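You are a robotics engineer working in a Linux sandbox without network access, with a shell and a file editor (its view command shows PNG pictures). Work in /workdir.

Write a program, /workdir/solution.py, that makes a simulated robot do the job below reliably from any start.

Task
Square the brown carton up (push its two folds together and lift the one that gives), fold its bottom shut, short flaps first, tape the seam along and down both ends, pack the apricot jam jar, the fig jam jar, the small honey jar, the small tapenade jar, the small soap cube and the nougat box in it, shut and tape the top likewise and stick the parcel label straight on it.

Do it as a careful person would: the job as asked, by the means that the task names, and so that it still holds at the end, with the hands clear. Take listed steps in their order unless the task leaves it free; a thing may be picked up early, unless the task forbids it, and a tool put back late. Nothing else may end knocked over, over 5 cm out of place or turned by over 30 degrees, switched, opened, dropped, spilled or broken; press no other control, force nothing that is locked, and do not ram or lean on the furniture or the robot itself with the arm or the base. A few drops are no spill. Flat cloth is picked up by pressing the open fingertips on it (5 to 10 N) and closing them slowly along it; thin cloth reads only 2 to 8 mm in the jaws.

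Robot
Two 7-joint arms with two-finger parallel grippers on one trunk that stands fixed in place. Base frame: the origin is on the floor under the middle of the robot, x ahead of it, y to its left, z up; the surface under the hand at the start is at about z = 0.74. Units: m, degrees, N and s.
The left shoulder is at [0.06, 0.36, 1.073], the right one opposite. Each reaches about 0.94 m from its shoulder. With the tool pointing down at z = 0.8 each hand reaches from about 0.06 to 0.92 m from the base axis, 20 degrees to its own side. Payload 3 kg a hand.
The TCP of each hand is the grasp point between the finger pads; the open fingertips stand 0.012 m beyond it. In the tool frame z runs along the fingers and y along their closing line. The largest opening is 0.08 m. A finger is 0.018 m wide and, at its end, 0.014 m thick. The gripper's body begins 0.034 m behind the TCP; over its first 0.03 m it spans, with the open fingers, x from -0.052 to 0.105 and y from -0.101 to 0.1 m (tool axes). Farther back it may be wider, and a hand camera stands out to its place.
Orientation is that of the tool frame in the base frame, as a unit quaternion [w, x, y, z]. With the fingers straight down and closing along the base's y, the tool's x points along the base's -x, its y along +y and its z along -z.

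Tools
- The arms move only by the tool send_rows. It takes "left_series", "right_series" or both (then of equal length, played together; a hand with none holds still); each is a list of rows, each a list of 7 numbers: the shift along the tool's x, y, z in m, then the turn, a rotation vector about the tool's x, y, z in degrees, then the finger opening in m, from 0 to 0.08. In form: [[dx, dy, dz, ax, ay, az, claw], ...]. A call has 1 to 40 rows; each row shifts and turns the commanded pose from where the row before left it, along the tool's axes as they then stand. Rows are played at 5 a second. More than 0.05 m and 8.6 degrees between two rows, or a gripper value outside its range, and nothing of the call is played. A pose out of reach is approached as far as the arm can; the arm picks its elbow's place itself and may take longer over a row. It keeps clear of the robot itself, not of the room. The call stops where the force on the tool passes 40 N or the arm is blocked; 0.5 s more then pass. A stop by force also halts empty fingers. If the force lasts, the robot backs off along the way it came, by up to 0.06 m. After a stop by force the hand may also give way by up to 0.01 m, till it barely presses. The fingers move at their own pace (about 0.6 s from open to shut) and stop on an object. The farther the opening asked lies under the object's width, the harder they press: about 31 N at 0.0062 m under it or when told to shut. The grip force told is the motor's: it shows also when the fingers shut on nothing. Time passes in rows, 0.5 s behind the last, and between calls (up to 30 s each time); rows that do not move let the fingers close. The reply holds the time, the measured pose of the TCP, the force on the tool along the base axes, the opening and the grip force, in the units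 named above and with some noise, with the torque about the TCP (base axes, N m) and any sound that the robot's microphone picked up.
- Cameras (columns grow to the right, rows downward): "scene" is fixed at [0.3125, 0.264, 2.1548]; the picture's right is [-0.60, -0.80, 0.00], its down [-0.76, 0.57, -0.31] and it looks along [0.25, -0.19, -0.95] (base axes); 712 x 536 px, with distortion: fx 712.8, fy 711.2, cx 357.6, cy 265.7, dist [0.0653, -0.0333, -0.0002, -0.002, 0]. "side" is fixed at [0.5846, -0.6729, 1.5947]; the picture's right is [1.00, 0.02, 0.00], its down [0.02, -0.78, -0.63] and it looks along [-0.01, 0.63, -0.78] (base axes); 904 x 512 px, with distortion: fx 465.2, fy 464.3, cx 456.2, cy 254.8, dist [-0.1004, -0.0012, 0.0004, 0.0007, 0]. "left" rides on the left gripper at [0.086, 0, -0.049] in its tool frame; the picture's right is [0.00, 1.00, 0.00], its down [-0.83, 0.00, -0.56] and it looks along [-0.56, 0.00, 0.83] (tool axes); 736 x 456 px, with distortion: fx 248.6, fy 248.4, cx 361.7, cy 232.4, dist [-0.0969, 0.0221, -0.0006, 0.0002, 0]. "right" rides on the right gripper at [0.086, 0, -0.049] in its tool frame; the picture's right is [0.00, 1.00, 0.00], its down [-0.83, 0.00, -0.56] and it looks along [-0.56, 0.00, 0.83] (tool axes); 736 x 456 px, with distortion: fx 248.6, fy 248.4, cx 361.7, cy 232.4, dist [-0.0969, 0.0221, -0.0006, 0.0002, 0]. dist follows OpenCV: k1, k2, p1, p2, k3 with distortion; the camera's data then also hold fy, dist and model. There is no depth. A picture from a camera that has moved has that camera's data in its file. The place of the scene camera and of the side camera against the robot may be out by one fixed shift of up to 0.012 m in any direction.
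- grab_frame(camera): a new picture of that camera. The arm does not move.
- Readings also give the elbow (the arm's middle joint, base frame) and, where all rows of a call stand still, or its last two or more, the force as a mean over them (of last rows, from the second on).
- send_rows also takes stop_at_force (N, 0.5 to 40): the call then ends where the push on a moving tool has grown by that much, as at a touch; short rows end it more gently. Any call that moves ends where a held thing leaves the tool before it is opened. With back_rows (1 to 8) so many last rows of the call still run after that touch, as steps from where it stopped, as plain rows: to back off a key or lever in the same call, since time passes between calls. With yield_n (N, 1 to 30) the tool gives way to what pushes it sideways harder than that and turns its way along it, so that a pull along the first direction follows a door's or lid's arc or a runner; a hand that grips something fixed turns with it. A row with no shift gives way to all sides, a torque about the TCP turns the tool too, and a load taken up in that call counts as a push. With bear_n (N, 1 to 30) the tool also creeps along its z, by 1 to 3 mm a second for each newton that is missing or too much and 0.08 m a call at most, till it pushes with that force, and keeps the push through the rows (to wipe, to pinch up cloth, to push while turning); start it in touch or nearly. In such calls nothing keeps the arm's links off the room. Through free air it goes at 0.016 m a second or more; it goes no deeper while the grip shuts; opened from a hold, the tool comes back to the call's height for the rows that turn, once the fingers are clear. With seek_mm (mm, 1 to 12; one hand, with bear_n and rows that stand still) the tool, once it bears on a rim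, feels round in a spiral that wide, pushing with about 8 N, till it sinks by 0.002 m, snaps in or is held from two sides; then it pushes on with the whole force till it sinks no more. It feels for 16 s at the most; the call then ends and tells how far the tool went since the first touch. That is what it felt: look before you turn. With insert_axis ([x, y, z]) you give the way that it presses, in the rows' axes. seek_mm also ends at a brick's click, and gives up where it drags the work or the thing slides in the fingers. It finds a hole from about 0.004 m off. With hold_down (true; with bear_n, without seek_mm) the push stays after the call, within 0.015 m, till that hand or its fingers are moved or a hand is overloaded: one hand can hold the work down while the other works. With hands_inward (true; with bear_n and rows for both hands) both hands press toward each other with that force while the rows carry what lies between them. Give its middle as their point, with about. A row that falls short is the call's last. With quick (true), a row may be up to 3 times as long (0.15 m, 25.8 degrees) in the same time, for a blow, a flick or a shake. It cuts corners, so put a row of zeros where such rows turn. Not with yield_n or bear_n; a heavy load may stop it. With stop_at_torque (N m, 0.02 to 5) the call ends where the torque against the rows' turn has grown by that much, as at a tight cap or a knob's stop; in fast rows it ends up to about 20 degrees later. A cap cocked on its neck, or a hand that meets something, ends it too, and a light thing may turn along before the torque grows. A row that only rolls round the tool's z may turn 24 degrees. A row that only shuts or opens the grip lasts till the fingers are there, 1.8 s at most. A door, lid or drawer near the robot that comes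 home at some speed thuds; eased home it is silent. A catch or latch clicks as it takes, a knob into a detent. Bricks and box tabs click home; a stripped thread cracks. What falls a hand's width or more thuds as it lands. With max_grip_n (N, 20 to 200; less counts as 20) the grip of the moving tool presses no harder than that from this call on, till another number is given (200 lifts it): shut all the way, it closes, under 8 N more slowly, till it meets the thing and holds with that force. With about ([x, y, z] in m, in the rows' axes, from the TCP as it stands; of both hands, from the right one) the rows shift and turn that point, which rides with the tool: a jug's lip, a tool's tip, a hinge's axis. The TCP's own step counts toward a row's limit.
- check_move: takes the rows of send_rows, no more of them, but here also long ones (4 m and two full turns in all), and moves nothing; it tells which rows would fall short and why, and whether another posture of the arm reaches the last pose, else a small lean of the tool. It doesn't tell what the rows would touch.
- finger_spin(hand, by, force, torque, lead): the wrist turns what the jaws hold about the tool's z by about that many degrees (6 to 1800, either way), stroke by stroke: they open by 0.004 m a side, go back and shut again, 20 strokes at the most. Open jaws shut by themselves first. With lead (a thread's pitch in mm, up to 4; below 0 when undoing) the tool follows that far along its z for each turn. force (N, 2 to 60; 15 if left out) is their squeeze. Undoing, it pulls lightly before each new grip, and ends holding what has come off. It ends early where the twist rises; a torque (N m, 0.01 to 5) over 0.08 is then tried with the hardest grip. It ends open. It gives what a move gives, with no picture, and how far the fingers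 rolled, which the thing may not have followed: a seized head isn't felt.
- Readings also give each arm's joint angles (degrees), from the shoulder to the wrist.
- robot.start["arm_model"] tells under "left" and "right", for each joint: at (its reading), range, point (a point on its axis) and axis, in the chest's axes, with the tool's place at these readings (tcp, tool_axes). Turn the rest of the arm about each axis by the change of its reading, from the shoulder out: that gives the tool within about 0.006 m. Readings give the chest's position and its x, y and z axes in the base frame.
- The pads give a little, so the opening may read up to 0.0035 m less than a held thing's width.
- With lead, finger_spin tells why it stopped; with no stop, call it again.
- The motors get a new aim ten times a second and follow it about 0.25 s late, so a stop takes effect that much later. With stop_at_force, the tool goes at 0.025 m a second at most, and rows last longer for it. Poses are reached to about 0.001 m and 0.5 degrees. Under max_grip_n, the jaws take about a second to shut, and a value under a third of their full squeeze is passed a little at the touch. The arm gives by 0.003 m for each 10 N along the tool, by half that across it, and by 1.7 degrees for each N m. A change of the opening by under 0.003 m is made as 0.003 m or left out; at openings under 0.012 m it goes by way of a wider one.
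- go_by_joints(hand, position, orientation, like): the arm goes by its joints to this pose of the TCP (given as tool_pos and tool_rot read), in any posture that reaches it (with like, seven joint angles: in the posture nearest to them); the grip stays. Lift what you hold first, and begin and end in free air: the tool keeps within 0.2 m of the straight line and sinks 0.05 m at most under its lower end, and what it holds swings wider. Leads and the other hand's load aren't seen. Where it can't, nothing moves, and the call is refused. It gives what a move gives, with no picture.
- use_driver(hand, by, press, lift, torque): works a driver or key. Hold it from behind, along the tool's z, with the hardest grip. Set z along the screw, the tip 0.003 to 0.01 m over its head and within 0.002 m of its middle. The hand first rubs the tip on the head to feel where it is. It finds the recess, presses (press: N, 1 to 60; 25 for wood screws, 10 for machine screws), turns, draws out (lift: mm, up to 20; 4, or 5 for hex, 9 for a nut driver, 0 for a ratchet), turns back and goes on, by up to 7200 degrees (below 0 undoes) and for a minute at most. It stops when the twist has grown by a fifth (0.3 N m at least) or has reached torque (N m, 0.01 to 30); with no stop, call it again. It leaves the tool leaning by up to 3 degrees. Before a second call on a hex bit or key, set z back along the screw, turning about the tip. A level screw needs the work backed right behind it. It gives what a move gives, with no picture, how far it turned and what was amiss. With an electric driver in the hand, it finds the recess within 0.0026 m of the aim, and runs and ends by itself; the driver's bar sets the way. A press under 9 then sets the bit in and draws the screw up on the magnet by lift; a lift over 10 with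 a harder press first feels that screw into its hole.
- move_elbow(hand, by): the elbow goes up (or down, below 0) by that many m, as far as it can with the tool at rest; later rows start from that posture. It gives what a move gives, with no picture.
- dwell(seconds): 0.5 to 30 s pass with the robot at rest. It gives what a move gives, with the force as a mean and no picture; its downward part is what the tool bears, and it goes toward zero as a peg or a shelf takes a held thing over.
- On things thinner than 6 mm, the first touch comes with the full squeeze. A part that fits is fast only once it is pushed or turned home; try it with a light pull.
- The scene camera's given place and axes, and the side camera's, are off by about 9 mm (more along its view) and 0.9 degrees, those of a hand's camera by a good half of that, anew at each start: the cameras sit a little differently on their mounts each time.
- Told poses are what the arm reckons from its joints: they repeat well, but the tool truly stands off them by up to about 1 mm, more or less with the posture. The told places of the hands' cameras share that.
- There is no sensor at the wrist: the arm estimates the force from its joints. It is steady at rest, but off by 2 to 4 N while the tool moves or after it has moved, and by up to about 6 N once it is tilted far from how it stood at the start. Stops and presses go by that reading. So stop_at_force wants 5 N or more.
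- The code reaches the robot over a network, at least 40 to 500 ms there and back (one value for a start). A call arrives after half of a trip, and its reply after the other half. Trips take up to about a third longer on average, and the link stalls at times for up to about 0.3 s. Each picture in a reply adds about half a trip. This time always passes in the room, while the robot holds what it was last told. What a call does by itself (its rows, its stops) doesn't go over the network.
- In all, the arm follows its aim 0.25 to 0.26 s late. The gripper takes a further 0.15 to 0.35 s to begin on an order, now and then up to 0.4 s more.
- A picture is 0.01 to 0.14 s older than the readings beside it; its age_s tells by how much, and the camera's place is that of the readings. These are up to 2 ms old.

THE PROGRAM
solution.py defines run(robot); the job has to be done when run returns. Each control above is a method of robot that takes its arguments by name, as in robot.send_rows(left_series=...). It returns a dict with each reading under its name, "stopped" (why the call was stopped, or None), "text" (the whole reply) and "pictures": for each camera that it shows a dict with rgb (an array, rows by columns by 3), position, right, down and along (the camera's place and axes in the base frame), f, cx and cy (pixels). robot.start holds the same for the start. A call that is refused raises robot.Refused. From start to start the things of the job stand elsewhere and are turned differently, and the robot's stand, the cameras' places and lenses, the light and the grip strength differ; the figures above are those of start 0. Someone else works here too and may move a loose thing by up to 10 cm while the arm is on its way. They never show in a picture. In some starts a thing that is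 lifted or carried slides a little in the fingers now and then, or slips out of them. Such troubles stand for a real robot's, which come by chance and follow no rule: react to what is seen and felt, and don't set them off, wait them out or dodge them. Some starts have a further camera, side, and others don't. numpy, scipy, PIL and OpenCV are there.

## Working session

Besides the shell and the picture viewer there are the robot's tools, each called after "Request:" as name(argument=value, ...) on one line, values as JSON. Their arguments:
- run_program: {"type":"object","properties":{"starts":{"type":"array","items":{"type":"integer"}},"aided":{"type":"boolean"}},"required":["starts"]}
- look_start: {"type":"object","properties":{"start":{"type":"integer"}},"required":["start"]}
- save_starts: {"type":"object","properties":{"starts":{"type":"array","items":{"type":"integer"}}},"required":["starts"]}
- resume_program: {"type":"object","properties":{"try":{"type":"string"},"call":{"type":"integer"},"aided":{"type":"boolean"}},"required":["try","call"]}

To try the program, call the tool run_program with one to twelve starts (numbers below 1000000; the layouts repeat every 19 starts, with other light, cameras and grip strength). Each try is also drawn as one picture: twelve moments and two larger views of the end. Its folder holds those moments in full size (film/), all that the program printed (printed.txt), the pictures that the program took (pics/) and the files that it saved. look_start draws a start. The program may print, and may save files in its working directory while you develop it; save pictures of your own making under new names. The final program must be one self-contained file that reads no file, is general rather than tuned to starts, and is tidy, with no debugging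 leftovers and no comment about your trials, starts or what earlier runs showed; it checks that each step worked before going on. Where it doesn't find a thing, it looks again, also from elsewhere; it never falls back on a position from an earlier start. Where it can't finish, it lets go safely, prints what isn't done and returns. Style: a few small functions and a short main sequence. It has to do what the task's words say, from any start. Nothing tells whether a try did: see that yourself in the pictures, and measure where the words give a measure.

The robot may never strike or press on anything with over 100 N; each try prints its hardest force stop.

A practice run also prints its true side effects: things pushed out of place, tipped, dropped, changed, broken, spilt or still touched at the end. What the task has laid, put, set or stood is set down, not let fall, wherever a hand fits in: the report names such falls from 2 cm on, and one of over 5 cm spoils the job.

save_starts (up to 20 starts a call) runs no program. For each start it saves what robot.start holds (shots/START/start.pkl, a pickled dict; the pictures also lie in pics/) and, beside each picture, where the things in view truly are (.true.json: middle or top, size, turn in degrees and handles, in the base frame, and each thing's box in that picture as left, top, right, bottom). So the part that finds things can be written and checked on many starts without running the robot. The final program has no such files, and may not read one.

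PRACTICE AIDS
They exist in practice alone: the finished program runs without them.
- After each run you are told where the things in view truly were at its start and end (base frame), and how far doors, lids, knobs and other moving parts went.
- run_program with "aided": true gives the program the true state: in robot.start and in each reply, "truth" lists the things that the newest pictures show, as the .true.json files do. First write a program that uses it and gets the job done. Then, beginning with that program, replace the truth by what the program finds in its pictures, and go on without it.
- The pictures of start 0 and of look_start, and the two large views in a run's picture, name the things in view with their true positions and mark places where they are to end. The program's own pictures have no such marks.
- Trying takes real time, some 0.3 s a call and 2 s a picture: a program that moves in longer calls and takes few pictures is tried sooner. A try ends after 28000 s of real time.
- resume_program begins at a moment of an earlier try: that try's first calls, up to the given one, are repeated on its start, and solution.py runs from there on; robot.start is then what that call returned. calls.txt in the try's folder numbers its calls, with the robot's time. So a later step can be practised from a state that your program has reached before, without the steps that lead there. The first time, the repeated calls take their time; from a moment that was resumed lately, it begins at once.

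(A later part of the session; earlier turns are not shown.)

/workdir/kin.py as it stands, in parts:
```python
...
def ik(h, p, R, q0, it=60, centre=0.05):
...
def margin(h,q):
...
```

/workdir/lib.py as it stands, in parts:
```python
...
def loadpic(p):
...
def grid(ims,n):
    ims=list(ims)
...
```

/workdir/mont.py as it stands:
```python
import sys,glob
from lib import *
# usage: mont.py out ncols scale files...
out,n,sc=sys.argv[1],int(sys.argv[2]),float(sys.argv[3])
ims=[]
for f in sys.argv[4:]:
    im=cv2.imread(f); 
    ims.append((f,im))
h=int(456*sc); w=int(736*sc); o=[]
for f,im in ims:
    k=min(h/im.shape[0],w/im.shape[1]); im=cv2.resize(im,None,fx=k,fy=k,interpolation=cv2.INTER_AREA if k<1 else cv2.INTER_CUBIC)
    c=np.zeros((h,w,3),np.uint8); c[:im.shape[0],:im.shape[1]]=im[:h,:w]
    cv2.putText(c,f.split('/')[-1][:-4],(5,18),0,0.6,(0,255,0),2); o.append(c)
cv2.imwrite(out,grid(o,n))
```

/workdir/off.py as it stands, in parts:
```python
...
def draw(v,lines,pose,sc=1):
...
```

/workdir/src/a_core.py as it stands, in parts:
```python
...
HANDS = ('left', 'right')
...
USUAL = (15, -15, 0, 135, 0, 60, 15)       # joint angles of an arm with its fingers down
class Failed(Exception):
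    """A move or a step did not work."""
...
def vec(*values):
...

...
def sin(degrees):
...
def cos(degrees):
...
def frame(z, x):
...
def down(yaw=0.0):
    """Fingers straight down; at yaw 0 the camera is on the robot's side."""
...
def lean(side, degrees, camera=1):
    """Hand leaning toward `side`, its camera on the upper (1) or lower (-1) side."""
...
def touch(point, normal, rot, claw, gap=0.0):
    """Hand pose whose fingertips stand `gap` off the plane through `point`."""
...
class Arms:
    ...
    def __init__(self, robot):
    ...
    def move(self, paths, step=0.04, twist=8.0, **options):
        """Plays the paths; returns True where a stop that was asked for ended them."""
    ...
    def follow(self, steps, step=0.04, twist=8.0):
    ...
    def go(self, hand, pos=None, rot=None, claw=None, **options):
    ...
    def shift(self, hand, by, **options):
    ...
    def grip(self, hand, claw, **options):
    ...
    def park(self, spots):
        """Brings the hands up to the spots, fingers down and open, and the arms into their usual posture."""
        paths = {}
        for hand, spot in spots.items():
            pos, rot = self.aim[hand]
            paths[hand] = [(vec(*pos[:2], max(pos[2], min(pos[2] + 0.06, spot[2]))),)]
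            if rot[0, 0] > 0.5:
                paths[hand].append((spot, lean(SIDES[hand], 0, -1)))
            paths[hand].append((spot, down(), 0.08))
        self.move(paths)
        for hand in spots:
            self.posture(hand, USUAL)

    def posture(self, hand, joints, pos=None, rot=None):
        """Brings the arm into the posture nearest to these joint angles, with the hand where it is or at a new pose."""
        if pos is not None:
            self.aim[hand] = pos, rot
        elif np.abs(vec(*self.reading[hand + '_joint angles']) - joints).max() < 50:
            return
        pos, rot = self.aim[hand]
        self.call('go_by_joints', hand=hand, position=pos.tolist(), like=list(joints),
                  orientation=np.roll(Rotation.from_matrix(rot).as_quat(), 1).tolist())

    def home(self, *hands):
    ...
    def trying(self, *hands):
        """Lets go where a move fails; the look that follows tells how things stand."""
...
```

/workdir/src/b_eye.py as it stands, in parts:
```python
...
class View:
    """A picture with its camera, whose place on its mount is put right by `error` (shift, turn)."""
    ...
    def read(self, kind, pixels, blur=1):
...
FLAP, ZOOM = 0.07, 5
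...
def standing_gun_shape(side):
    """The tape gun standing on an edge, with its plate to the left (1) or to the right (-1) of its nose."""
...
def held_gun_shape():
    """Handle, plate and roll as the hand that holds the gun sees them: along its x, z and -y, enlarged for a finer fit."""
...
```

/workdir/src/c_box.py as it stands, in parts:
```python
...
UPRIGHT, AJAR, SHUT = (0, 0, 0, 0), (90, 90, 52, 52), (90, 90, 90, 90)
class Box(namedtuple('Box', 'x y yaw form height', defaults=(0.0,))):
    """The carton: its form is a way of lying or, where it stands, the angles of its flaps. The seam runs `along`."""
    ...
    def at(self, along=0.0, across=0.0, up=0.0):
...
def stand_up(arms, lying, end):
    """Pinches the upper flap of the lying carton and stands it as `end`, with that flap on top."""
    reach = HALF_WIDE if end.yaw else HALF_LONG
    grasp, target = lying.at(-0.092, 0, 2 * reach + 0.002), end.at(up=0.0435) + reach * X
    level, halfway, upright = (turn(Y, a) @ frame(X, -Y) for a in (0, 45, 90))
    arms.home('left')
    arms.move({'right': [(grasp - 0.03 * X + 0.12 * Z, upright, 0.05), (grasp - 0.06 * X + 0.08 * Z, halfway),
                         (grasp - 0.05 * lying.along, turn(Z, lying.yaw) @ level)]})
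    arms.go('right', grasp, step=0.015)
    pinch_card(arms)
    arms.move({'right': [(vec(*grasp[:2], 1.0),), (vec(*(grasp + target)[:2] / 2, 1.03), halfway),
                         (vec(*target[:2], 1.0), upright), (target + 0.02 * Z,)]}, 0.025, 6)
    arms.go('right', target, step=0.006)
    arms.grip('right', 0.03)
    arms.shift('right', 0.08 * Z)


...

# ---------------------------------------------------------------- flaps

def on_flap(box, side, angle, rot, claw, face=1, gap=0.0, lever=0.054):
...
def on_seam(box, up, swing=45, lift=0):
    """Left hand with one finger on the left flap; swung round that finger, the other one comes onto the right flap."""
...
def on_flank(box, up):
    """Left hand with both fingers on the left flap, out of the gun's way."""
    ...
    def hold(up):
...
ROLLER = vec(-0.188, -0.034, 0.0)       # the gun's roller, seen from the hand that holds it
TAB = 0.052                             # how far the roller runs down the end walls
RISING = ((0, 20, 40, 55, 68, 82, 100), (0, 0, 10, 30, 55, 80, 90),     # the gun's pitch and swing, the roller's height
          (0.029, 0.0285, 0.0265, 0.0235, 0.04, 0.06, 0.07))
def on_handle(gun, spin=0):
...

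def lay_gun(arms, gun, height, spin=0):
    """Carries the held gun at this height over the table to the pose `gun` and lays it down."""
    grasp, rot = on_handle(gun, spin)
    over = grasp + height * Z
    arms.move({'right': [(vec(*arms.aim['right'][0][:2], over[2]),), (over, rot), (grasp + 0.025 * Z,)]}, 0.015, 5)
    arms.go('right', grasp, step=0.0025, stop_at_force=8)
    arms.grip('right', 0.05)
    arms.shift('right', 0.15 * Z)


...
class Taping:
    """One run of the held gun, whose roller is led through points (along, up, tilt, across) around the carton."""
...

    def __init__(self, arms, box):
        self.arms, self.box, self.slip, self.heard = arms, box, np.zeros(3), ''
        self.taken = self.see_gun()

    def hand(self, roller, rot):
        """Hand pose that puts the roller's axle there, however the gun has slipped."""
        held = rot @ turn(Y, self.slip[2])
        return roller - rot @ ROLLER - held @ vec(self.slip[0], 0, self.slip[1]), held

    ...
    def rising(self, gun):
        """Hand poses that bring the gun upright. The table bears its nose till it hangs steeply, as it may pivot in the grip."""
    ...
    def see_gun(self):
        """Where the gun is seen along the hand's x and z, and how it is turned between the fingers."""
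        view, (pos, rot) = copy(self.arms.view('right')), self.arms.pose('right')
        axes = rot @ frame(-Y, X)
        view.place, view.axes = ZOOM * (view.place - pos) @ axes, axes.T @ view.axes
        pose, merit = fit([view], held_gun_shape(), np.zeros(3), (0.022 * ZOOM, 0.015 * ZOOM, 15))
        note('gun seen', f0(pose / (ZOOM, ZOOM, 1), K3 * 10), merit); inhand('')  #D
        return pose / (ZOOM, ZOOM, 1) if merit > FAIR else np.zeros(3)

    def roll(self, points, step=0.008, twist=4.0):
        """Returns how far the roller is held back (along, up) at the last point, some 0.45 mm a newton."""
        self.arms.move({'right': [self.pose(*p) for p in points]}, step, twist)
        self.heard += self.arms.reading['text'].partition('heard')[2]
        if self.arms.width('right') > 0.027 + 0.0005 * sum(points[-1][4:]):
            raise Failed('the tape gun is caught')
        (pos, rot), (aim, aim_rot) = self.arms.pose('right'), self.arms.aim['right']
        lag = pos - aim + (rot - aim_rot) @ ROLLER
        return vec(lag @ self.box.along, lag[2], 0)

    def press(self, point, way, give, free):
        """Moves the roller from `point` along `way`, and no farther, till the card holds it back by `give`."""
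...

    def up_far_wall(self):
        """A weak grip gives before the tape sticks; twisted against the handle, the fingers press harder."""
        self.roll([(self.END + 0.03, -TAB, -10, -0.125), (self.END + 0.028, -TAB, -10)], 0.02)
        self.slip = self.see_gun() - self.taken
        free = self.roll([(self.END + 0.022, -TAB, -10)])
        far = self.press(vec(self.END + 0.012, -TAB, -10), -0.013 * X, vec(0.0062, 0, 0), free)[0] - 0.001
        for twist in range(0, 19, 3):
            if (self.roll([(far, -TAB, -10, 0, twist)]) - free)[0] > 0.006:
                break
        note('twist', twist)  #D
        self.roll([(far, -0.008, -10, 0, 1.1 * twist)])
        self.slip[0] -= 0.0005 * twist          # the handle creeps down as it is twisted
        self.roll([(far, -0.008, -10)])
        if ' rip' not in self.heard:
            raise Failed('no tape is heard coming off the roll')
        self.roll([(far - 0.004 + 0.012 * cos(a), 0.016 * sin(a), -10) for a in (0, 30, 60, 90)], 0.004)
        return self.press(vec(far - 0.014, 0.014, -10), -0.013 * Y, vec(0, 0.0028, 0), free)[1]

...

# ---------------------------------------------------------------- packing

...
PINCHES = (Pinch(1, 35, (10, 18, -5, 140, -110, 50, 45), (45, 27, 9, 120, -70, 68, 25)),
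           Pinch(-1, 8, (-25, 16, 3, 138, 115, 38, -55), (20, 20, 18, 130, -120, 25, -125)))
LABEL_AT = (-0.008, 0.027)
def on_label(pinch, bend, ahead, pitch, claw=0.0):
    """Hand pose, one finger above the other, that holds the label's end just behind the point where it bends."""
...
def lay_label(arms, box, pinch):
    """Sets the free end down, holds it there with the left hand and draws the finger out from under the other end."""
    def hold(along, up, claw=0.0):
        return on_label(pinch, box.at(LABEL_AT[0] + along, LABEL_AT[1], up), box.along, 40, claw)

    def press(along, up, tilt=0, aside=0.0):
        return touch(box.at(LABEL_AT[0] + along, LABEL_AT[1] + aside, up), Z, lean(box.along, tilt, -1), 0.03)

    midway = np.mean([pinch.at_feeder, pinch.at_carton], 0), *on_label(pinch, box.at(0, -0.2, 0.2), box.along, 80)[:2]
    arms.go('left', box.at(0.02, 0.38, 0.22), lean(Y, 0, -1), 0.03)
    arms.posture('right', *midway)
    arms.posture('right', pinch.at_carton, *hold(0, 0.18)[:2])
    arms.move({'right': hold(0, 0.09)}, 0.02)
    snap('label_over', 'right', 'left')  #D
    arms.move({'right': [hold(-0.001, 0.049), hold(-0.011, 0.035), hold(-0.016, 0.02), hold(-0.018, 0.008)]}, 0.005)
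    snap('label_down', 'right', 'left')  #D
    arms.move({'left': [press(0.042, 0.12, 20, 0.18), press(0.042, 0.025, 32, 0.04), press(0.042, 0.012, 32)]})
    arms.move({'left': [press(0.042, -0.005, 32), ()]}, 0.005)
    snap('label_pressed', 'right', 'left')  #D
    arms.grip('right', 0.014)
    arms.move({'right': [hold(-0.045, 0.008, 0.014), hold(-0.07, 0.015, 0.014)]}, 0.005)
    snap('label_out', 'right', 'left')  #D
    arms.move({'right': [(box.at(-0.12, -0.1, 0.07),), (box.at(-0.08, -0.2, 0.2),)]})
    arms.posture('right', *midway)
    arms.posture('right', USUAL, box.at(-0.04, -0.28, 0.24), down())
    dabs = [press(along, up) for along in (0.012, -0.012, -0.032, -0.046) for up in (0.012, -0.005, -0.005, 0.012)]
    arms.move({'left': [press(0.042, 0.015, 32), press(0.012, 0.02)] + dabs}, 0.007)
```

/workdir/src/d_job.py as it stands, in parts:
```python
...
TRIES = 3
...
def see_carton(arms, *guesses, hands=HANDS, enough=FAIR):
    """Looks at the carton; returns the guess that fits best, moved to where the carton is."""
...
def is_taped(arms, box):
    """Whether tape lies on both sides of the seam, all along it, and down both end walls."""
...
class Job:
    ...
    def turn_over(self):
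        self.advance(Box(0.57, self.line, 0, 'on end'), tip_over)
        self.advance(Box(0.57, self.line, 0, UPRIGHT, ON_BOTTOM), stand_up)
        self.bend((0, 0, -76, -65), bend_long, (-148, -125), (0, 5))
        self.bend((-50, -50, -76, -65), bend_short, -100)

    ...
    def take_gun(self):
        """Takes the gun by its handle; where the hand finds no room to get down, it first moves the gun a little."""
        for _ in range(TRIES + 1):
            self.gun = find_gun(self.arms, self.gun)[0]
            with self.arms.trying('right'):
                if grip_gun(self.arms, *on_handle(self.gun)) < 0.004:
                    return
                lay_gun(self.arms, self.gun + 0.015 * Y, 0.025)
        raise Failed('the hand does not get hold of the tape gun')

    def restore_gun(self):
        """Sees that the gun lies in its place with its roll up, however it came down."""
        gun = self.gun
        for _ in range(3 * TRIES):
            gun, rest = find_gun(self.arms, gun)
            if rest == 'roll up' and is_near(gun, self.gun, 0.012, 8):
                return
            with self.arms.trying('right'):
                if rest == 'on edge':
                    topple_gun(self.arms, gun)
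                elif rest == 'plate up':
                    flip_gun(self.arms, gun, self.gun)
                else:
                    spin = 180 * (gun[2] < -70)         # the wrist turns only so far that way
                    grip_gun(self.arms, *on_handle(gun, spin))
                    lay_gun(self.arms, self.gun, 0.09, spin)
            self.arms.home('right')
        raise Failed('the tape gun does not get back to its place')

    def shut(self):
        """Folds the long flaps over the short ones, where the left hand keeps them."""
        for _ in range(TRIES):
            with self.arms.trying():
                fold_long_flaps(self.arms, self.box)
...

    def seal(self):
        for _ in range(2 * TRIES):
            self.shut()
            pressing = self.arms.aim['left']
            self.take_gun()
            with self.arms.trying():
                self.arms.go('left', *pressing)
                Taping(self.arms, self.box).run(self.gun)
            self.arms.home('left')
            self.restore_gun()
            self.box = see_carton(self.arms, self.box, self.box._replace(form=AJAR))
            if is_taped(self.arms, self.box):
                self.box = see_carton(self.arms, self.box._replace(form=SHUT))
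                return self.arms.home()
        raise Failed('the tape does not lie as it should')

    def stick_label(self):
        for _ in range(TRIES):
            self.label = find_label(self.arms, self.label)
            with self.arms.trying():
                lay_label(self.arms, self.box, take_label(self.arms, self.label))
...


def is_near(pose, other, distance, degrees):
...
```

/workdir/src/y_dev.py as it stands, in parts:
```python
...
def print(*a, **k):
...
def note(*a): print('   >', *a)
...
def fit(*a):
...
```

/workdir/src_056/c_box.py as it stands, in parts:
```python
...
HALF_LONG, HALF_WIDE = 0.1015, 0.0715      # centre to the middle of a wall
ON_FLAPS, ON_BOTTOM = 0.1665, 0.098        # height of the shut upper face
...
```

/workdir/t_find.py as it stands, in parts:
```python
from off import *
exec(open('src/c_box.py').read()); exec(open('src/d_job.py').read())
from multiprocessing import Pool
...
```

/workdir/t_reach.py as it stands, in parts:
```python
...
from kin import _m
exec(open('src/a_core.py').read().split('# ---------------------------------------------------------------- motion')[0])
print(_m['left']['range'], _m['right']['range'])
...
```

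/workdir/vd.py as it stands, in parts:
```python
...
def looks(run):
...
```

```bash
cd /workdir && python - <<'E'
import re
for s in (95,97,104):
    out=[]; last={}
    for l in open(f'runs/067_start{s}/log.txt',errors='ignore'):
        if l.startswith('== '): out.append('\n'+l[:4])
        m=re.match(r'#(\d+) park (.*)',l)
        if m:
            for h,e in re.findall(r'\|([lr]) \S+ e (\S+)',m[2]):
                v=[int(x) for x in e.split(',')]
                if h not in last or max(abs(a-b) for a,b in zip(v,last[h]))>1: out.append(f'{m[1]}{h}:{e}'); last[h]=v
    print(s,*out)
E
./V 067_start101 386 396 250
```

```text
95 
== 0 1l:1,-1,-0 1r:0,0,-0 
== 1 56l:-0,1,-0 
== 2 89l:0,-1,-1 
== 3 162l:1,-1,1 171r:0,1,-2 
== 4 180r:1,-0,0 183l:-1,-1,0 197l:0,1,-1 205l:0,-1,0 
== 5 
== 6 287l:-1,-1,3 294r:-1,1,-0 301r:0,-1,1 
== 7 313r:-0,1,1 356l:-3,1,3 359r:-1,3,0 419r:-0,5,1 475l:-0,0,0 478r:-2,5,2 492r:-2,7,2 538r:-0,7,2 657r:-1,5,2
97 
== 0 1l:-0,0,0 1r:0,0,-0 
== 1 35r:2,1,-0 39r:0,-1,-0 
== 2 67r:-0,1,0 
== 3 157r:2,1,-1 
== 4 175l:2,-0,-0 175r:0,0,-1 194l:0,0,-0 
== 5 
== 6 283l:-1,-1,2 296l:-1,1,3 
== 7 308r:0,0,1 368r:1,2,-0 423l:1,0,-0 434r:0,0,0
104 
== 0 1l:1,1,-0 1r:-0,0,-0 
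== 1 50r:1,2,-0 67l:-0,-1,-0 
== 2 78r:-1,0,-0 
== 3 176r:1,-0,-1 
== 4 184l:-0,-1,2 202l:-0,0,0 
== 5 
== 6 
== 7 346r:-0,1,1 413l:0,-2,-0 
== 8 
== 9 448r:0,-1,-1
#386 along_seam |l 552,-21,852 e 0,1,3 F -4,-0,5 | in 571,-83,747 y0
#387 roll |r 361,-78,990 e 20,3,11 F 5,-3,3 w 22.1 | in 571,-83,747 y0 NOTE ['rip, rip, rip, rip, rip, rip']
#388 roll |r 340,-78,979 e -0,3,0 F 3,-3,4 w 22.1 | in 571,-83,747 y0
#389 roll |r 263,-78,903 e -1,3,-2 F 3,-3,-2 w 21.8 | in 571,-83,747 y0
Trouble: the tape has torn
#390 run |r 263,-78,1067 e -1,3,-1 F 3,-3,-3 w 21.8 | in 573,-91,747 y0 NOTE ['snap']
#391 run |r 431,-154,1068 e -225,109,-0 F 1,-3,-2 w 21.8 | in 573,-91,747 y0 NOTE ['right hand out of reach, : row 10 (row 10: joint 2, 5, 6 at its end (1 is at the shoulder); short by 0.01 m and 2.0 degrees)']
Trouble: a pose was out of reach
#392 let_go |l 552,-21,852 e 0,0,0 F -4,1,4 | in 573,-91,747 y0
#393 let_go |l 553,7,968 e 0,-0,-2 F -2,0,-4 | in 573,-91,747 y0
#394 let_go |r 430,-153,1004 e -1,1,244 F 2,-3,-3 w 21.8 | in 573,-91,747 y0 STOP stopped in row 2 (right hand): the force on the tool changed by as much as was asked; the 
#395 let_go |r 430,-153,1004 e 0,0,-0 F 1,-2,-1 | in 573,-91,747 y0
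#396 let_go |r 429,-160,1022 e -0,33,-73 F 1,-4,-1 | in 573,-91,747 y0 NOTE ['right hand out of reach, : row 2 (row 2: joint 2, 5, 6 at its end (1 is at the shoulder); short by 0.02 m and 0.0 degrees)']
```

```bash
cd /workdir && ./V 067_start99 545 632 190 | grep -vE "^#[0-9]+ (let_go|park|find) " | cut -c1-175 | sed -E 's/ e -?[0-9]+,-?[0-9]+,-?[0-9]+//; s/\| in .*y-?[0-9]+//' | grep -E ">|Trouble|STOP|NOTE|lay_gun" | head -50; sed -n '/^== 8 /,$p' runs/067_start99/log.txt | sed -E 's/ STATE.*//; s/\| th.* in / in /' | cut -c1-150 | grep -vE "^#[0-9]+ (let_go|park|find)" | head -40
```

```text
#545 run |r 735,-326,997 F 2,5,-3 w 0.0  STOP stopped in row 25 (right hand): the held thing left the tool; the commanded pose is now th
Trouble: stopped in row 25 (right hand): the held thing left the tool; the commanded pose is now the measured one
 > 568 find tape gun 723,-280,175 n3 true 729,-316,789 y-173 t90 [0.19, 0.29, 0.32, 0.53, 0.15, 0.26, 0.19, 0.34] 117s
 > topple {1: (array([ 0.72, -0.31, 185.63]), np.float32(0.18)), -1: (array([ 0.71, -0.31, 185.98]), np.float32(0.33))}
#570 topple_gun |r 706,-318,849 F -0,-1,0  STOP stopped in row 19 (right hand): the force on the tool changed by as much as was asked; the
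#571 topple_gun |r 705,-316,848 F -1,-1,1  STOP stopped in row 3 (right hand): the force on the tool changed by as much as was asked; the 
 > 591 find tape gun 718,-287,179 n3 true 729,-316,789 y-173 t90 [0.2, 0.29, 0.32, 0.53, 0.15, 0.25, 0.2, 0.35] 108s
 > topple {1: (array([ 0.73, -0.32 , 190.35]), np.float32(0.19)), -1: (array([ 0.71, -0.32, 187.43]), np.float32(0.34))}
#593 topple_gun |r 704,-324,848 F 1,-0,1  STOP stopped in row 19 (right hand): the force on the tool changed by as much as was asked; the
#594 topple_gun |r 703,-322,847 F 0,-0,1  STOP stopped in row 3 (right hand): the force on the tool changed by as much as was asked; the 
 > 614 find tape gun 724,-279,176 n3 true 730,-316,789 y-173 t90 [0.2, 0.28, 0.31, 0.52, 0.15, 0.27, 0.18, 0.33] 109s
 > topple {1: (array([ 0.72, -0.31, 185.48]), np.float32(0.17)), -1: (array([ 0.72, -0.31, 186.19]), np.float32(0.32))}
 > 623 find tape gun 712,-198,170 n0 true 714,-198,769 y170 t0 [0.91, 0.94] 6s
#627 lay_gun |r 639,-346,858 F 1,0,-5 w 21.8 
#628 lay_gun |r 640,-345,793 F -1,-3,-4 w 21.8 
#629 lay_gun |r 639,-345,769 F 1,-2,-2 w 21.8 
#630 lay_gun |r 640,-345,768 F 0,-2,-2 
#631 lay_gun |r 639,-346,918 F 2,-1,-1 
== 8 stick the label on t=1919.8
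   > 648 find label 671,-514,1 n0 true 670,-513,815 y-89 t0 [0.96] 1s
#649 take_label |r 629,-517,1049 e -3,-1,-2 F 2,-2,0  in 572,1,747 y10
#650 take_label |r 623,-515,987 e -1,1,0 F 0,4,1  in 572,1,747 y10
#651 take_label |r 583,-516,866 e -1,0,1 F 1,0,-1  in 572,1,747 y10
#652 take_label |r 624,-517,837 e 0,-1,0 F 0,3,-0  in 572,1,747 y10
#653 take_label |r 623,-516,837 e -1,-0,0 F -2,2,-1 w 0.3  in 572,1,747 y10
#654 take_label |r 624,-517,1036 e -0,-1,-1 F 1,3,0 w 0.3  in 572,1,747 y10
#656 lay_label |l 525,377,1059 e 1,-1,1 F 2,1,-1 | FT:90 LT:90 RT:90 in 572,1,747 y10
#657 lay_label |r 603,-199,1071 e 0,-0,-0 F 1,0,-0 w 0.3  in 572,1,747 y10
Trouble: it found no way there; nothing moved
   > 666 see_carton 572,1,10 (90, 90, 90, 90)  in 572,1,747 y10 [0.42] 1s
   > label off [ 0.0398 -0.062 ] 0.21078155909627405 0.10535601
   > 686 find label 674,-511,-90 n0 true 749,-293,927 y0 t91 [0.49, 0.53, 0.53, 0.52, 0.51, 0.53, 0.4, 0.48] 7s
#687 take_label |r 680,-471,1049 e -1,0,-0 F 1,-2,-1  in 572,1,747 y10
#688 take_label |r 680,-465,986 e -0,1,0 F -4,-5,0  in 572,1,747 y10
#689 take_label |r 681,-426,864 e 0,-1,1 F 0,0,-2 | BT:90 FT:90 LT:90 RT:90 in 572,1,747 y10
#690 take_label |r 686,-459,851 e 6,6,15 F -6,5,32 | BT:90 FT:90 LT:90 RT:90 in 572,1,747 y10
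#691 take_label |r 687,-460,851 e 6,6,15 F -4,4,32 w 0.0 | BT:90 FT:90 LT:90 RT:90 in 572,1,747 y10
#692 take_label |r 680,-465,1036 e -0,0,0 F -2,-2,-1 w 0.0  in 572,1,747 y10
#694 lay_label |l 526,378,1059 e 1,-0,1 F 2,2,-1 | FT:90 LT:90 RT:90 in 572,1,747 y10
#695 lay_label |r 601,-190,1070 e -0,-0,0 F -2,-1,-0 w 0.0  in 572,1,747 y10
#696 lay_label |r 535,28,1039 e 0,-1,0 F -2,-2,2 w 0.0  in 572,1,747 y10
#697 lay_label |r 534,28,948 e 0,-0,-0 F -2,1,-1 w 0.0  in 572,1,747 y10
#700 lay_label |r 516,25,866 e -0,-1,-0 F -1,1,1 w 0.0  in 572,1,747 y10
#703 lay_label |l 608,34,865 e 1,-1,-0 F 2,-0,0  in 572,1,747 y10
#704 lay_label |l 608,34,853 e 1,-0,5 F -4,3,11  in 572,1,747 y10
#707 lay_label |r 516,24,867 e -1,-1,0 F -0,1,-1  in 572,1,747 y10
#708 lay_label |r 465,15,873 e -1,-2,-0 F -1,1,1  in 572,1,747 y10
#711 lay_label |r 528,-211,1038 e -1,-1,0 F -2,0,-0  in 572,1,747 y10
#712 lay_label |r 600,-190,1069 e -0,0,-0 F -1,-2,1  in 572,1,747 y10
#713 lay_label |r 582,-282,1078 e -0,0,0 F 1,-1,-1  in 572,1,747 y10
#714 lay_label |l 522,19,862 e 7,1,-0 F 1,2,0  in 572,1,747 y10
#715 lay_label |l 516,18,861 e 1,-0,-1 F 2,3,0  in 572,1,747 y10
   > 718 see_carton 572,1,10 (90, 90, 90, 90)  in 572,1,747 y10 [0.42] 1s
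   > label off [ 0.0396 -0.062 ] 0.0 0.10164694
   > 738 find label 673,-514,91 n0 true 699,-432,788 y-2 t57 [0.51, 0.54, 0.51, 0.47, 0.47, 0.51, 0.38, 0.53] 8s
#739 take_label |r 675,-552,1050 e -0,-0,-2 F 1,-3,0  in 572,1,747 y10
#740 take_label |r 675,-560,987 e -0,0,-0 F 2,2,-2  in 572,1,747 y10
#741 take_label |r 676,-600,865 e 0,0,0 F 1,3,-1  in 572,1,747 y10
```

```bash
cd /workdir && cat off.py | head -30; python - <<'E'
from vd import looks
L=looks('runs/067_start99')
for d in L:
    if 552<d['call']<572: 
        t=d['truth'].get('green tape gun'); print(d['call'],d['file'],d['tag'],t and (t['centre'],t['yaw'],t['tilt'],t.get('handles')))
E
```

```text
import glob,json,time,pickle,os,sys
from lib import loadpic, grid
from vd import looks
def dbg(*a,**k): pass
exec(''.join(open(f).read() for f in sorted(glob.glob('src/[ab]*.py'))))
RUNS=[f'runs/058_start{s}' for s in (38,39,41,46,50,52,54,56)]+['runs/056_start6','runs/056_start15']
ERR=pickle.load(open('err.pkl','rb')) if os.path.exists('err.pkl') else {}
def view(run,d): return View(loadpic(d['file']),ERR.get((run,d['cam']),np.zeros(6)))
def tflat(L,i):
    for e in [L[i]]+L[i-1:i]+L[i+1:i+2]+L[i::-1]+L[i:]:
        t=e['truth'].get('brown carton inside')
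        if t and e['tag'] in ('cal','flat'): y=t['yaw']; return vec(*(vec(*t['top']) + turn(Z, y) @ vec(0.07, 0.042, 0))[:2], y)
def draw(v,lines,pose,sc=1):
    im=cv2.resize(v.rgb[:,:,::-1],None,fx=sc,fy=sc,interpolation=cv2.INTER_CUBIC)
    for p in v.pixels(placed(lines.mean(1),pose)[0]): cv2.circle(im,tuple(int(x) for x in (p+0.5)*sc),1,(0,255,0),-1)
    return im
def f1(v,k=1): return ' '.join('%5.1f'%x for x in np.asarray(v)*k)
K=vec(1e3,1e3,1)
def ttruth(L,i):
    T={}
    for e in L[max(0,i-1):i+2]:
        if e['tag']==L[i]['tag']: T.update(e['truth'])
    return T
def tbox(L,i,base):
    T=ttruth(L,i); t=T.get('brown carton inside')
    if not t: return None,None
    b=vec(*t['top'][:2],(t['yaw']-base+90)%180-90+base); R=turn(Z,b[2]); an=[np.nan]*4
    for k,f in T.items():
        if 'flap' in k and 'pivot' in f and f['pivot'][2]>0.83 and ('bottom' in k)==(L[i]['tag'][0]=='b' or t['top'][2]>0.85):
            u=R.T@(vec(*f['pivot'])-vec(*b[:2],0)); an[int(u[0]>0) if abs(u[0])>0.09 else 2+int(u[1]<0)]=f['now']
554 runs/067_start99/pics/611_right.png find ([0.729, -0.316, 0.789], -173.0, 90, [[0.822, -0.306, 0.772]])
556 runs/067_start99/pics/613_right.png find ([0.729, -0.316, 0.789], -173.0, 90, [[0.822, -0.306, 0.772]])
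558 runs/067_start99/pics/615_right.png find ([0.729, -0.316, 0.789], -173.0, 90, [[0.822, -0.306, 0.772]])
560 runs/067_start99/pics/617_right.png find ([0.729, -0.316, 0.789], -173.0, 90, [[0.822, -0.306, 0.772]])
562 runs/067_start99/pics/620_right.png find ([0.729, -0.316, 0.789], -173.0, 90, [[0.822, -0.306, 0.772]])
564 runs/067_start99/pics/622_right.png find ([0.729, -0.316, 0.789], -173.0, 90, [[0.822, -0.306, 0.772]])
566 runs/067_start99/pics/624_right.png find None
568 runs/067_start99/pics/626_right.png find ([0.729, -0.316, 0.789], -173.0, 90, [[0.822, -0.306, 0.772]])
```

```bash
cd /workdir && cat > t_e.py <<'E'
from off import *
L=[d for d in looks('runs/067_start99') if d['call'] in (554,556,560)]
ims=[]
for d in L:
    v=View(loadpic(d['file']),vec(*d['err']))
    for side in (1,-1):
        sh=standing_gun_shape(side); t=time.process_time(); p,m=fit([v],sh,vec(0.729,-0.316,-173),(0.02,0.02,10)); print(side,p,m,time.process_time()-t)
        if len(ims)<4: ims.append(draw(v,sh.lines,p))
cv2.imwrite('m.png',grid(ims,2))
E
python t_e.py
```

```text
1 [   0.7229   -0.3145 -173.9612] 0.057225745 0.22181823499999997
-1 [   0.7224   -0.3163 -173.    ] 0.13229272 0.040992235999999904
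1 [   0.7071   -0.3262 -172.7911] 0.244905 0.1991161159999999
-1 [   0.7192   -0.3311 -173.4356] 0.4353407 0.04038984600000006
1 [   0.7241   -0.3156 -173.6268] 0.39027438 0.1978587060000001
-1 [   0.7185   -0.3174 -172.9129] 0.49555 0.04025549500000003
```

View /workdir/m.png

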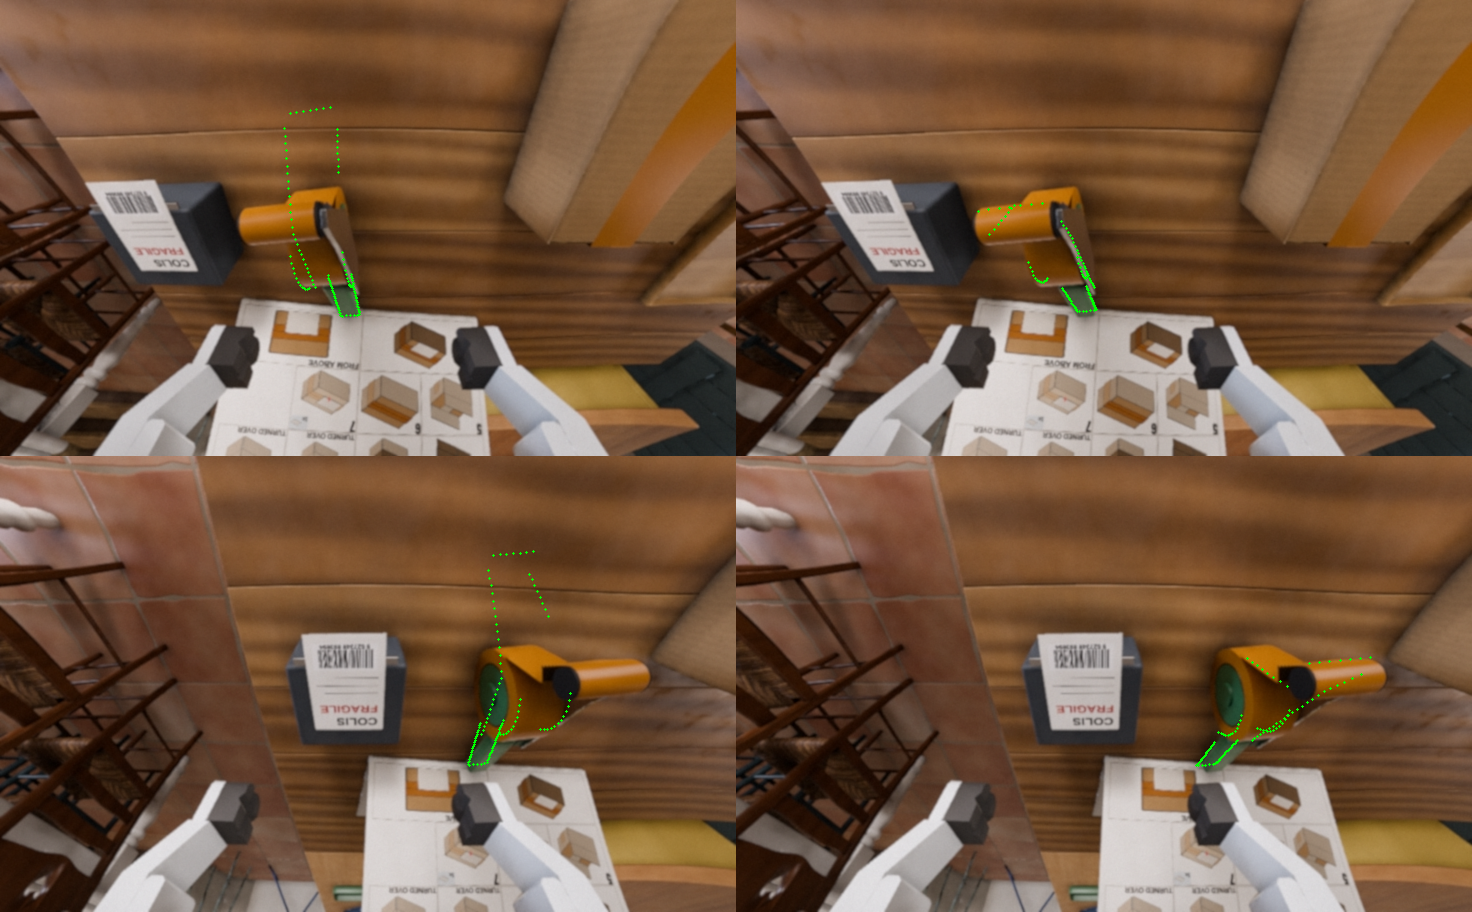

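```bash
cd /workdir && cat > t_h.py <<'E'
from off import *
from multiprocessing import Pool
def one(run):
    out=[]
    for d in looks(run):
        if d['tag']!='see_gun' or 'green tape gun' not in d['truth']: continue
        view=View(loadpic(d['file']),vec(*d['err'])); pos=vec(*d['pose'][1][:3]); rot=np.reshape(d['pose'][1][3:12],(3,3))
        t=d['truth']['green tape gun']; c,h=(vec(*t['centre'])-pos)@rot,(vec(*t['handles'][0])-pos)@rot; a=np.degrees(np.arctan2(c[2]-h[2],h[0]-c[0]))
        true=vec(h[0]-0.044*cos(a),h[2]+0.044*sin(a),-a)*K
        axes = rot @ frame(-Y, X); view.place, view.axes = ZOOM * (view.place - pos) @ axes, axes.T @ view.axes
        r=[]
        for sp,an in ((15,0),(0,0),(0,-1)):
            p,m=fit([view], held_gun_shape(), vec(0,0,an), (0.022 * ZOOM, 0.015 * ZOOM, sp)); r.append(np.r_[p/(ZOOM,ZOOM,1)*K-true,m])
        out.append((pos[2]>0.85,true,r))
    return run,out
if __name__=='__main__':
    D=[]
    for run,out in Pool(8).map(one,sorted(glob.glob('runs/067_start*')+glob.glob('runs/064_start61'))):
        for (u0,t0,a),(u1,t1,b) in zip(out,out[1:]):
            if u1 and not u0: D.append((np.array(a),np.array(b)))
        for u,t,r in out:
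            if r[0][3]-r[1][3]>0.06: print(run[-6:],t.round(),r[0].round(2),r[1].round(2))
    D=np.array(D); np.set_printoptions(precision=2,suppress=True); print(len(D))
    for k in range(3):
        for name,e in (('first',D[:,0,k]),('second',D[:,1,k]),('diff',D[:,1,k]-D[:,0,k])): print(k,name,'mean',e.mean(0),'sd',e.std(0),'min',e.min(0),'max',e.max(0))
E
nproc; time python t_h.py
```

```text
2
49
0 first mean [ 0.76 -0.51 -0.53  0.78] sd [1.59 1.06 1.4  0.08] min [-2.54 -3.35 -2.93  0.58] max [5.86 1.16 4.25 0.87]
0 second mean [ 0.37  0.73 -0.51  0.74] sd [1.91 1.88 1.19 0.06] min [-2.3  -4.57 -2.92  0.51] max [6.31 3.43 2.93 0.81]
0 diff mean [-0.39  1.24  0.02 -0.04] sd [2.34 1.   1.71 0.05] min [-5.93 -1.47 -5.4  -0.12] max [7.83 2.86 4.79 0.11]
1 first mean [ 1.29 -0.65 -0.03  0.77] sd [1.22 1.43 0.15 0.09] min [-1.58 -5.37 -0.34  0.55] max [3.94 1.12 0.36 0.87]
1 second mean [ 0.25  0.8  -0.54  0.73] sd [1.22 1.74 0.37 0.06] min [-1.73 -3.46 -1.24  0.5 ] max [3.62 3.43 0.57 0.81]
1 diff mean [-1.04  1.45 -0.51 -0.04] sd [1.58 0.91 0.34 0.05] min [-3.63 -0.52 -1.28 -0.12] max [3.6  3.04 0.57 0.11]
2 first mean [ 0.17 -0.53 -1.03  0.76] sd [0.92 1.09 0.15 0.1 ] min [-1.68 -3.52 -1.34  0.5 ] max [ 2.09  1.12 -0.64  0.87]
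2 second mean [-0.8   0.84 -1.54  0.72] sd [1.05 1.61 0.37 0.07] min [-2.99 -2.96 -2.24  0.49] max [ 2.22  3.5  -0.43  0.81]
2 diff mean [-0.96  1.37 -0.51 -0.04] sd [1.31 0.85 0.34 0.06] min [-3.35 -0.18 -1.28 -0.12] max [1.59 3.1  0.57 0.12]
real	0m27.584s
user	0m42.560s
sys	0m10.531s
```

```bash
cd /workdir && cp -r src src_067 && python - <<'E'
import re
def sub(f,a,b):
    s=open(f).read(); assert s.count(a)==1,(f,a,s.count(a)); open(f,'w').write(s.replace(a,b))
A,C,D='src/a_core.py','src/c_box.py','src/d_job.py'
sub(A,'''        for hand in spots:
            self.posture(hand, USUAL)
''','''        for hand in spots:
            with suppress(Failed):
                self.posture(hand, USUAL)
''')
sub(A,'''        """Brings the arm into the posture nearest to these joint angles, with the hand where it is or at a new pose."""
        if pos is not None:
            self.aim[hand] = pos, rot
        elif np.abs(vec(*self.reading[hand + '_joint angles']) - joints).max() < 50:
            return
''','''        """Brings the arm into the posture nearest to these joint angles, with the hand at its aim or at a new pose."""
        drift = np.linalg.norm(self.pose(hand)[0] - self.aim[hand][0])      # rows add up their errors
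        if pos is not None:
            self.aim[hand] = pos, rot
        elif drift < 0.002 and np.abs(vec(*self.reading[hand + '_joint angles']) - joints).max() < 50:
            return
''')
sub(C,'''    arms.home('left')
    arms.move({'right': [(grasp - 0.03 * X''','''    arms.home('left')
    arms.posture('right', USUAL, *arms.aim['right'])
    arms.move({'right': [(grasp - 0.03 * X''')
sub(D,"Box(0.57, self.line, 0, 'on end')","Box(0.6, self.line, 0, 'on end')")
# --- straighten
sub(C,'''# ---------------------------------------------------------------- flaps
''','''def slide_shut(arms, box, goal):
    """Takes the shut carton between both hands and slides it over the table."""
    def poses(place, gap, up=-0.015):
        return {h: touch(place.at(up=up) + (HALF_WIDE + 0.0015) * side, side, lean(side, 8, -1), 0.06, gap)
                for h, side in zip(HANDS, (place.across, -place.across))}

    arms.follow([poses(box, 0.06, 0.12), poses(box, 0.02, 0.04), poses(box, 0.012)])
    arms.follow([poses(box, -0.004)], 0.004)
    arms.follow([poses(Box(*pose, *box[3:]), -0.004) for pose in np.linspace(box[:3], goal[:3], 5)] + [poses(goal, 0.012)], 0.008, 3)
    arms.follow([poses(goal, 0.04, 0.1)])


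# ---------------------------------------------------------------- flaps
''')
sub(D,'''    def shut(self):
''','''    def straighten(self):
        """Brings the shut carton back to where both hands can work at it, if it has been pushed away."""
        goal = self.box._replace(x=0.585, y=self.line, yaw=0)
        if not is_near(vec(*self.box[:3]), goal[:3], 0.045, 7):
            with self.arms.trying():
                slide_shut(self.arms, self.box, goal)
            self.box = see_carton(self.arms, *(goal._replace(form=form) for form in (SHUT, AJAR)))

    def shut(self):
''')
s=open(D).read(); a=s.index('    def seal(self):'); b=s.index('    def stick_label')
s=s[:a]+'''    def seal(self):
        """A strip that has torn on the way gets a second one over it."""
        for attempt in range(2 * TRIES):
            self.shut()
            pressing = self.arms.aim['left']
            self.take_gun()
            taping = Taping(self.arms, self.box)
            with self.arms.trying():
                self.arms.go('left', *pressing)
                taping.run(self.gun)
            self.arms.home('left')
            self.restore_gun()
            self.box = see_carton(self.arms, self.box, self.box._replace(form=AJAR))
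            self.straighten()
            if is_taped(self.arms, self.box) and (attempt > 1 or not taping.torn):
                self.box = see_carton(self.arms, self.box._replace(form=SHUT))
                return self.arms.home()
        raise Failed('the tape does not lie as it should')

'''+s[b:]
open(D,'w').write(s)
sub(D,"lay_gun(self.arms, self.gun, 0.09, spin)","lay_gun(self.arms, self.gun, 0.1, spin, self.box.y - 0.29)")
sub(D,"lay_gun(arms, self.gun + 0.015 * Y, 0.025)" if 0 else "lay_gun(self.arms, self.gun + 0.015 * Y, 0.025)","lay_gun(self.arms, self.gun + 0.015 * Y, 0.025)")
sub(C,'''def lay_gun(arms, gun, height, spin=0):
    """Carries the held gun at this height over the table to the pose `gun` and lays it down."""
    grasp, rot = on_handle(gun, spin)
    over = grasp + height * Z
    arms.move({'right': [(vec(*arms.aim['right'][0][:2], over[2]),), (over, rot), (grasp + 0.025 * Z,)]}, 0.015, 5)
''','''def lay_gun(arms, gun, height, spin=0, clear=np.inf):
    """Carries the held gun at this height to the pose `gun` and lays it down; it is turned where y is under `clear`."""
    grasp, rot = on_handle(gun, spin)
    over = grasp + height * Z
    aside = vec(over[0], min(over[1], clear), over[2])
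    arms.move({'right': [(vec(*arms.aim['right'][0][:2], over[2]),), (aside,), (aside, rot), (over,), (grasp + 0.025 * Z,)]}, 0.015, 5)
''')
sub(C,'''TAB = 0.052                             # how far the roller runs down the end walls
''','')
s=open(C).read(); a=s.index('    def __init__(self, arms, box):\n        self.arms, self.box, self.slip'); b=s.index('    def hand(self, roller')
s=s[:a]+'''    def __init__(self, arms, box):
        self.arms, self.box, self.slip, self.point, self.heard, self.torn = arms, box, np.zeros(3), None, '', False
        self.low = max(-0.052, 0.005 - box.height / 2)      # the tabs end short of those that come from below
        self.taken = self.see_gun()

'''+s[b:]
a=s.index("        pose, merit = fit([view], held_gun_shape()"); b=s.index("        note('gun seen'")
s=s[:a]+'''        straight, turned = (fit([view], held_gun_shape(), np.zeros(3), (0.022 * ZOOM, 0.015 * ZOOM, spin)) for spin in (0, 15))
        pose, merit = turned if turned[1] > straight[1] + 0.08 else straight
'''+s[b:]
s=s.replace('''        self.arms.move({'right': [self.pose(*p) for p in points]}, step, twist)
''','''        self.point = points[-1]
        self.arms.move({'right': [self.pose(*p) for p in points]}, step, twist)
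''')
a=s.index('    def up_far_wall(self):'); b=s.index('# ---------------------------------------------------------------- packing')
s=s[:a]+'''    def start_tape(self, far, free, give):
        """Rolls up the far wall; returns whether the tape has stuck. Twisted against the handle, a weak grip presses harder."""
        width = self.arms.width('right')
        for twist in (0, 0.7, 1.5, 3, 6, 9, 12, 15, 18):
            if (self.roll([(far, self.low, -10, 0, twist)]) - free)[0] > give:
                break
            if twist > 2 and self.arms.width('right') < width + 0.00015 * (twist - 2):
                raise Failed('the carton slides away from the roller')
        note('twist', twist)  #D
        self.roll([(far, -0.006, -10, 0, 1.1 * twist)])
        self.slip[0] -= 0.0005 * twist          # the handle creeps down as it is twisted
        self.roll([(far, -0.006, -10)])
        return ' rip' in self.heard

    def up_far_wall(self):
        """Sticks the tape's end on and leads it round the edge; returns the roller's height for the seam."""
        self.roll([(self.END + 0.03, self.low, -10, -0.125), (self.END + 0.028, self.low, -10)], 0.02)
        slip = self.see_gun() - self.taken
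        self.slip = slip * (np.abs(slip) > (0.004, 0.004, 4))
        free = self.roll([(self.END + 0.022, self.low, -10)])
        far = self.press(vec(self.END + 0.012, self.low, -10), -0.013 * X, vec(0.0062, 0, 0), free)[0] - 0.001
        for give in (0.006, 0.0075, 0.009):
            if self.start_tape(far, free, give):
                self.heard = ''
                self.roll([(far - 0.004 + 0.012 * cos(a), 0.016 * sin(a), -10) for a in (0, 30, 60, 90)], 0.004)
                return self.press(vec(far - 0.014, 0.014, -10), -0.013 * Y, vec(0, 0.0028, 0), free)[1]
            self.roll([(far + 0.012, -0.006, -10), (far + 0.012, self.low, -10), (far, self.low, -10)])
        raise Failed('no tape is heard coming off the roll')

    def along_seam(self, up):
        """The left hand holds the seam shut till the tape does, and then steps aside."""
        self.roll([(self.END - 0.04, up, -5), (0.036, up, -5)])
        self.arms.move({'left': [on_seam(self.box, 0.004), on_flank(self.box, 0.004), on_flank(self.box, -0.004)]}, 0.01, 6)
        self.roll([(-0.017, up, 0), (-0.047, up, 20), (-0.072, up - 0.001, 40), (0.008 - self.END, up - 0.001, 55)])
        self.roll([(-self.END - 0.004, up + 0.003, 62), (-self.END - 0.017, 0.012, 70), (-self.END - 0.026, -0.006, 78)], 0.004)

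    def down_near_wall(self):
        """The left hand backs the carton from behind; tilting the gun at the end brings its blade onto the tape."""
        def behind(gap, up):
            return touch(box.at(self.END, 0.005, up), box.along, lean(box.across, 15, -1), 0.0, gap)

        arms, box, low = self.arms, self.box, self.low
        free = self.roll([(-self.END - 0.021, -0.006, 78)], 0.004)
        arms.move({'left': [on_flank(box, 0.03), behind(0.014, 0.03), behind(0.008, -0.018)]}, 0.02)
        arms.move({'left': behind(-0.001, -0.018)}, 0.004)
        near = self.press(vec(-self.END - 0.014, -0.006, 78), 0.012 * X, vec(-0.0028, -0.0022, 0), free)[0] + 0.001
        self.torn = 'snap' in self.heard
        self.roll([(near, low, 78)], 0.005)
        self.heard = ''
        self.roll([(near, low, 55), (near - 0.001, low, 46), (near - 0.001, low, 36)], twist=3)
        if 'snap' not in self.heard:
            self.roll([(near - 0.001, low, 28)], twist=3)
        self.roll([(near - 0.035, low, 36), (near - 0.035, low + 0.01, 30, -0.13)], 0.02)
        arms.move({'left': [behind(0.01, -0.018), behind(0.01, 0.06), (box.at(-0.05, 0.22, 0.2), lean(Y, 0, -1), 0.08)]})

    def break_off(self):
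        """Takes the roller off the card and out to the side."""
        along, up, tilt = self.point[:3]
        off, over = vec(along + 0.015 * np.sign(along), up, tilt), vec(along + 0.015 * np.sign(along), 0.04, min(tilt, 30))
        for point in (*np.linspace(off, over, 5)[1:], (*over, -0.15)):
            with suppress(OutOfReach):
                self.arms.move({'right': self.pose(*point)}, 0.02, 5)

    def run(self, gun):
        """Tapes the carton and lays the gun back in its place, also where the run has to be broken off."""
        self.arms.move({'right': self.rising(gun)}, 0.02, 5)
        try:
            self.along_seam(self.up_far_wall())
            self.down_near_wall()
        except Failed as trouble:
            if self.arms.width('right') < 0.015:
                raise
            print('Trouble:', trouble)
            self.break_off()
        for first in (12, 9, 6, 3):
            with suppress(OutOfReach):
                self.arms.move({'right': self.rising(gun)[first:first - 3:-1]}, 0.02, 5)
        self.arms.move({'right': self.rising(gun)[0]}, 0.004, stop_at_force=10)
        self.arms.grip('right', 0.05)
        self.arms.shift('right', 0.15 * Z)


'''+s[b:]
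open(C,'w').write(s)
sub(C,"*on_label(pinch, box.at(0, -0.2, 0.2), box.along, 80)[:2]","*on_label(pinch, box.at(0, -0.2, 0.2), X, 80)[:2]")
sub(C,"arms.posture('right', pinch.at_carton, *hold(0, 0.18)[:2])","arms.posture('right', pinch.at_carton, *on_label(pinch, box.at(*LABEL_AT, 0.18), X, 40)[:2])")
E
grep -n "TAB" src/c_box.py | grep -v TABLE; cat > t_k.py <<'E'
from off import *
exec(open('src/c_box.py').read())
import kin
for p in PINCHES:
  for y in (-0.08,-0.02,0.045):
    o=[]
    for yaw in (-10,-5,0,5,10):
        b=Box(0.572,y,yaw,SHUT,ON_BOTTOM); r=[]
        for up,al in((0.18,0),(0.008,-0.018),(0.015,-0.07)):
            pos,rot,_=on_label(p,b.at(LABEL_AT[0]+al,LABEL_AT[1],up),b.along,40); q,e=kin.ik('right',pos,rot,p.at_carton,100); r.append('%.0f'%kin.margin('right',q)+('!' if e>2e-3 else ''))
        o.append('/'.join(r))
    print(p.roll,y,*o,q.round())
E
python t_k.py
```

```text
1 -0.08 63/61/56 58/57/51 54/53/47 51/50/43 47/46/39 [ 43.  18.   9. 135. -81.  61.  33.]
1 -0.02 74/61/65 69/64/62 65/63/57 60/59/52 56/55/48 [ 47.  23.   9. 126. -76.  65.  30.]
1 0.045 66/53/56 70/56/60 73/59/63 73/61/64 68/64/59 [ 52.  30.   9. 115. -72.  69.  26.]
-1 -0.08 39/41/35 39/40/33 39/32/32 39/25/26 37/19/17 [  -6.   12.   41.  144. -147.   28. -111.]
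-1 -0.02 46/48/42 45/47/40 44/42/39 44/34/36 43/27/27 [  11.   16.   30.  138. -137.   29. -117.]
-1 0.045 51/57/51 50/55/49 49/52/47 48/44/45 48/37/38 [  26.   20.   20.  130. -126.   29. -122.]
```

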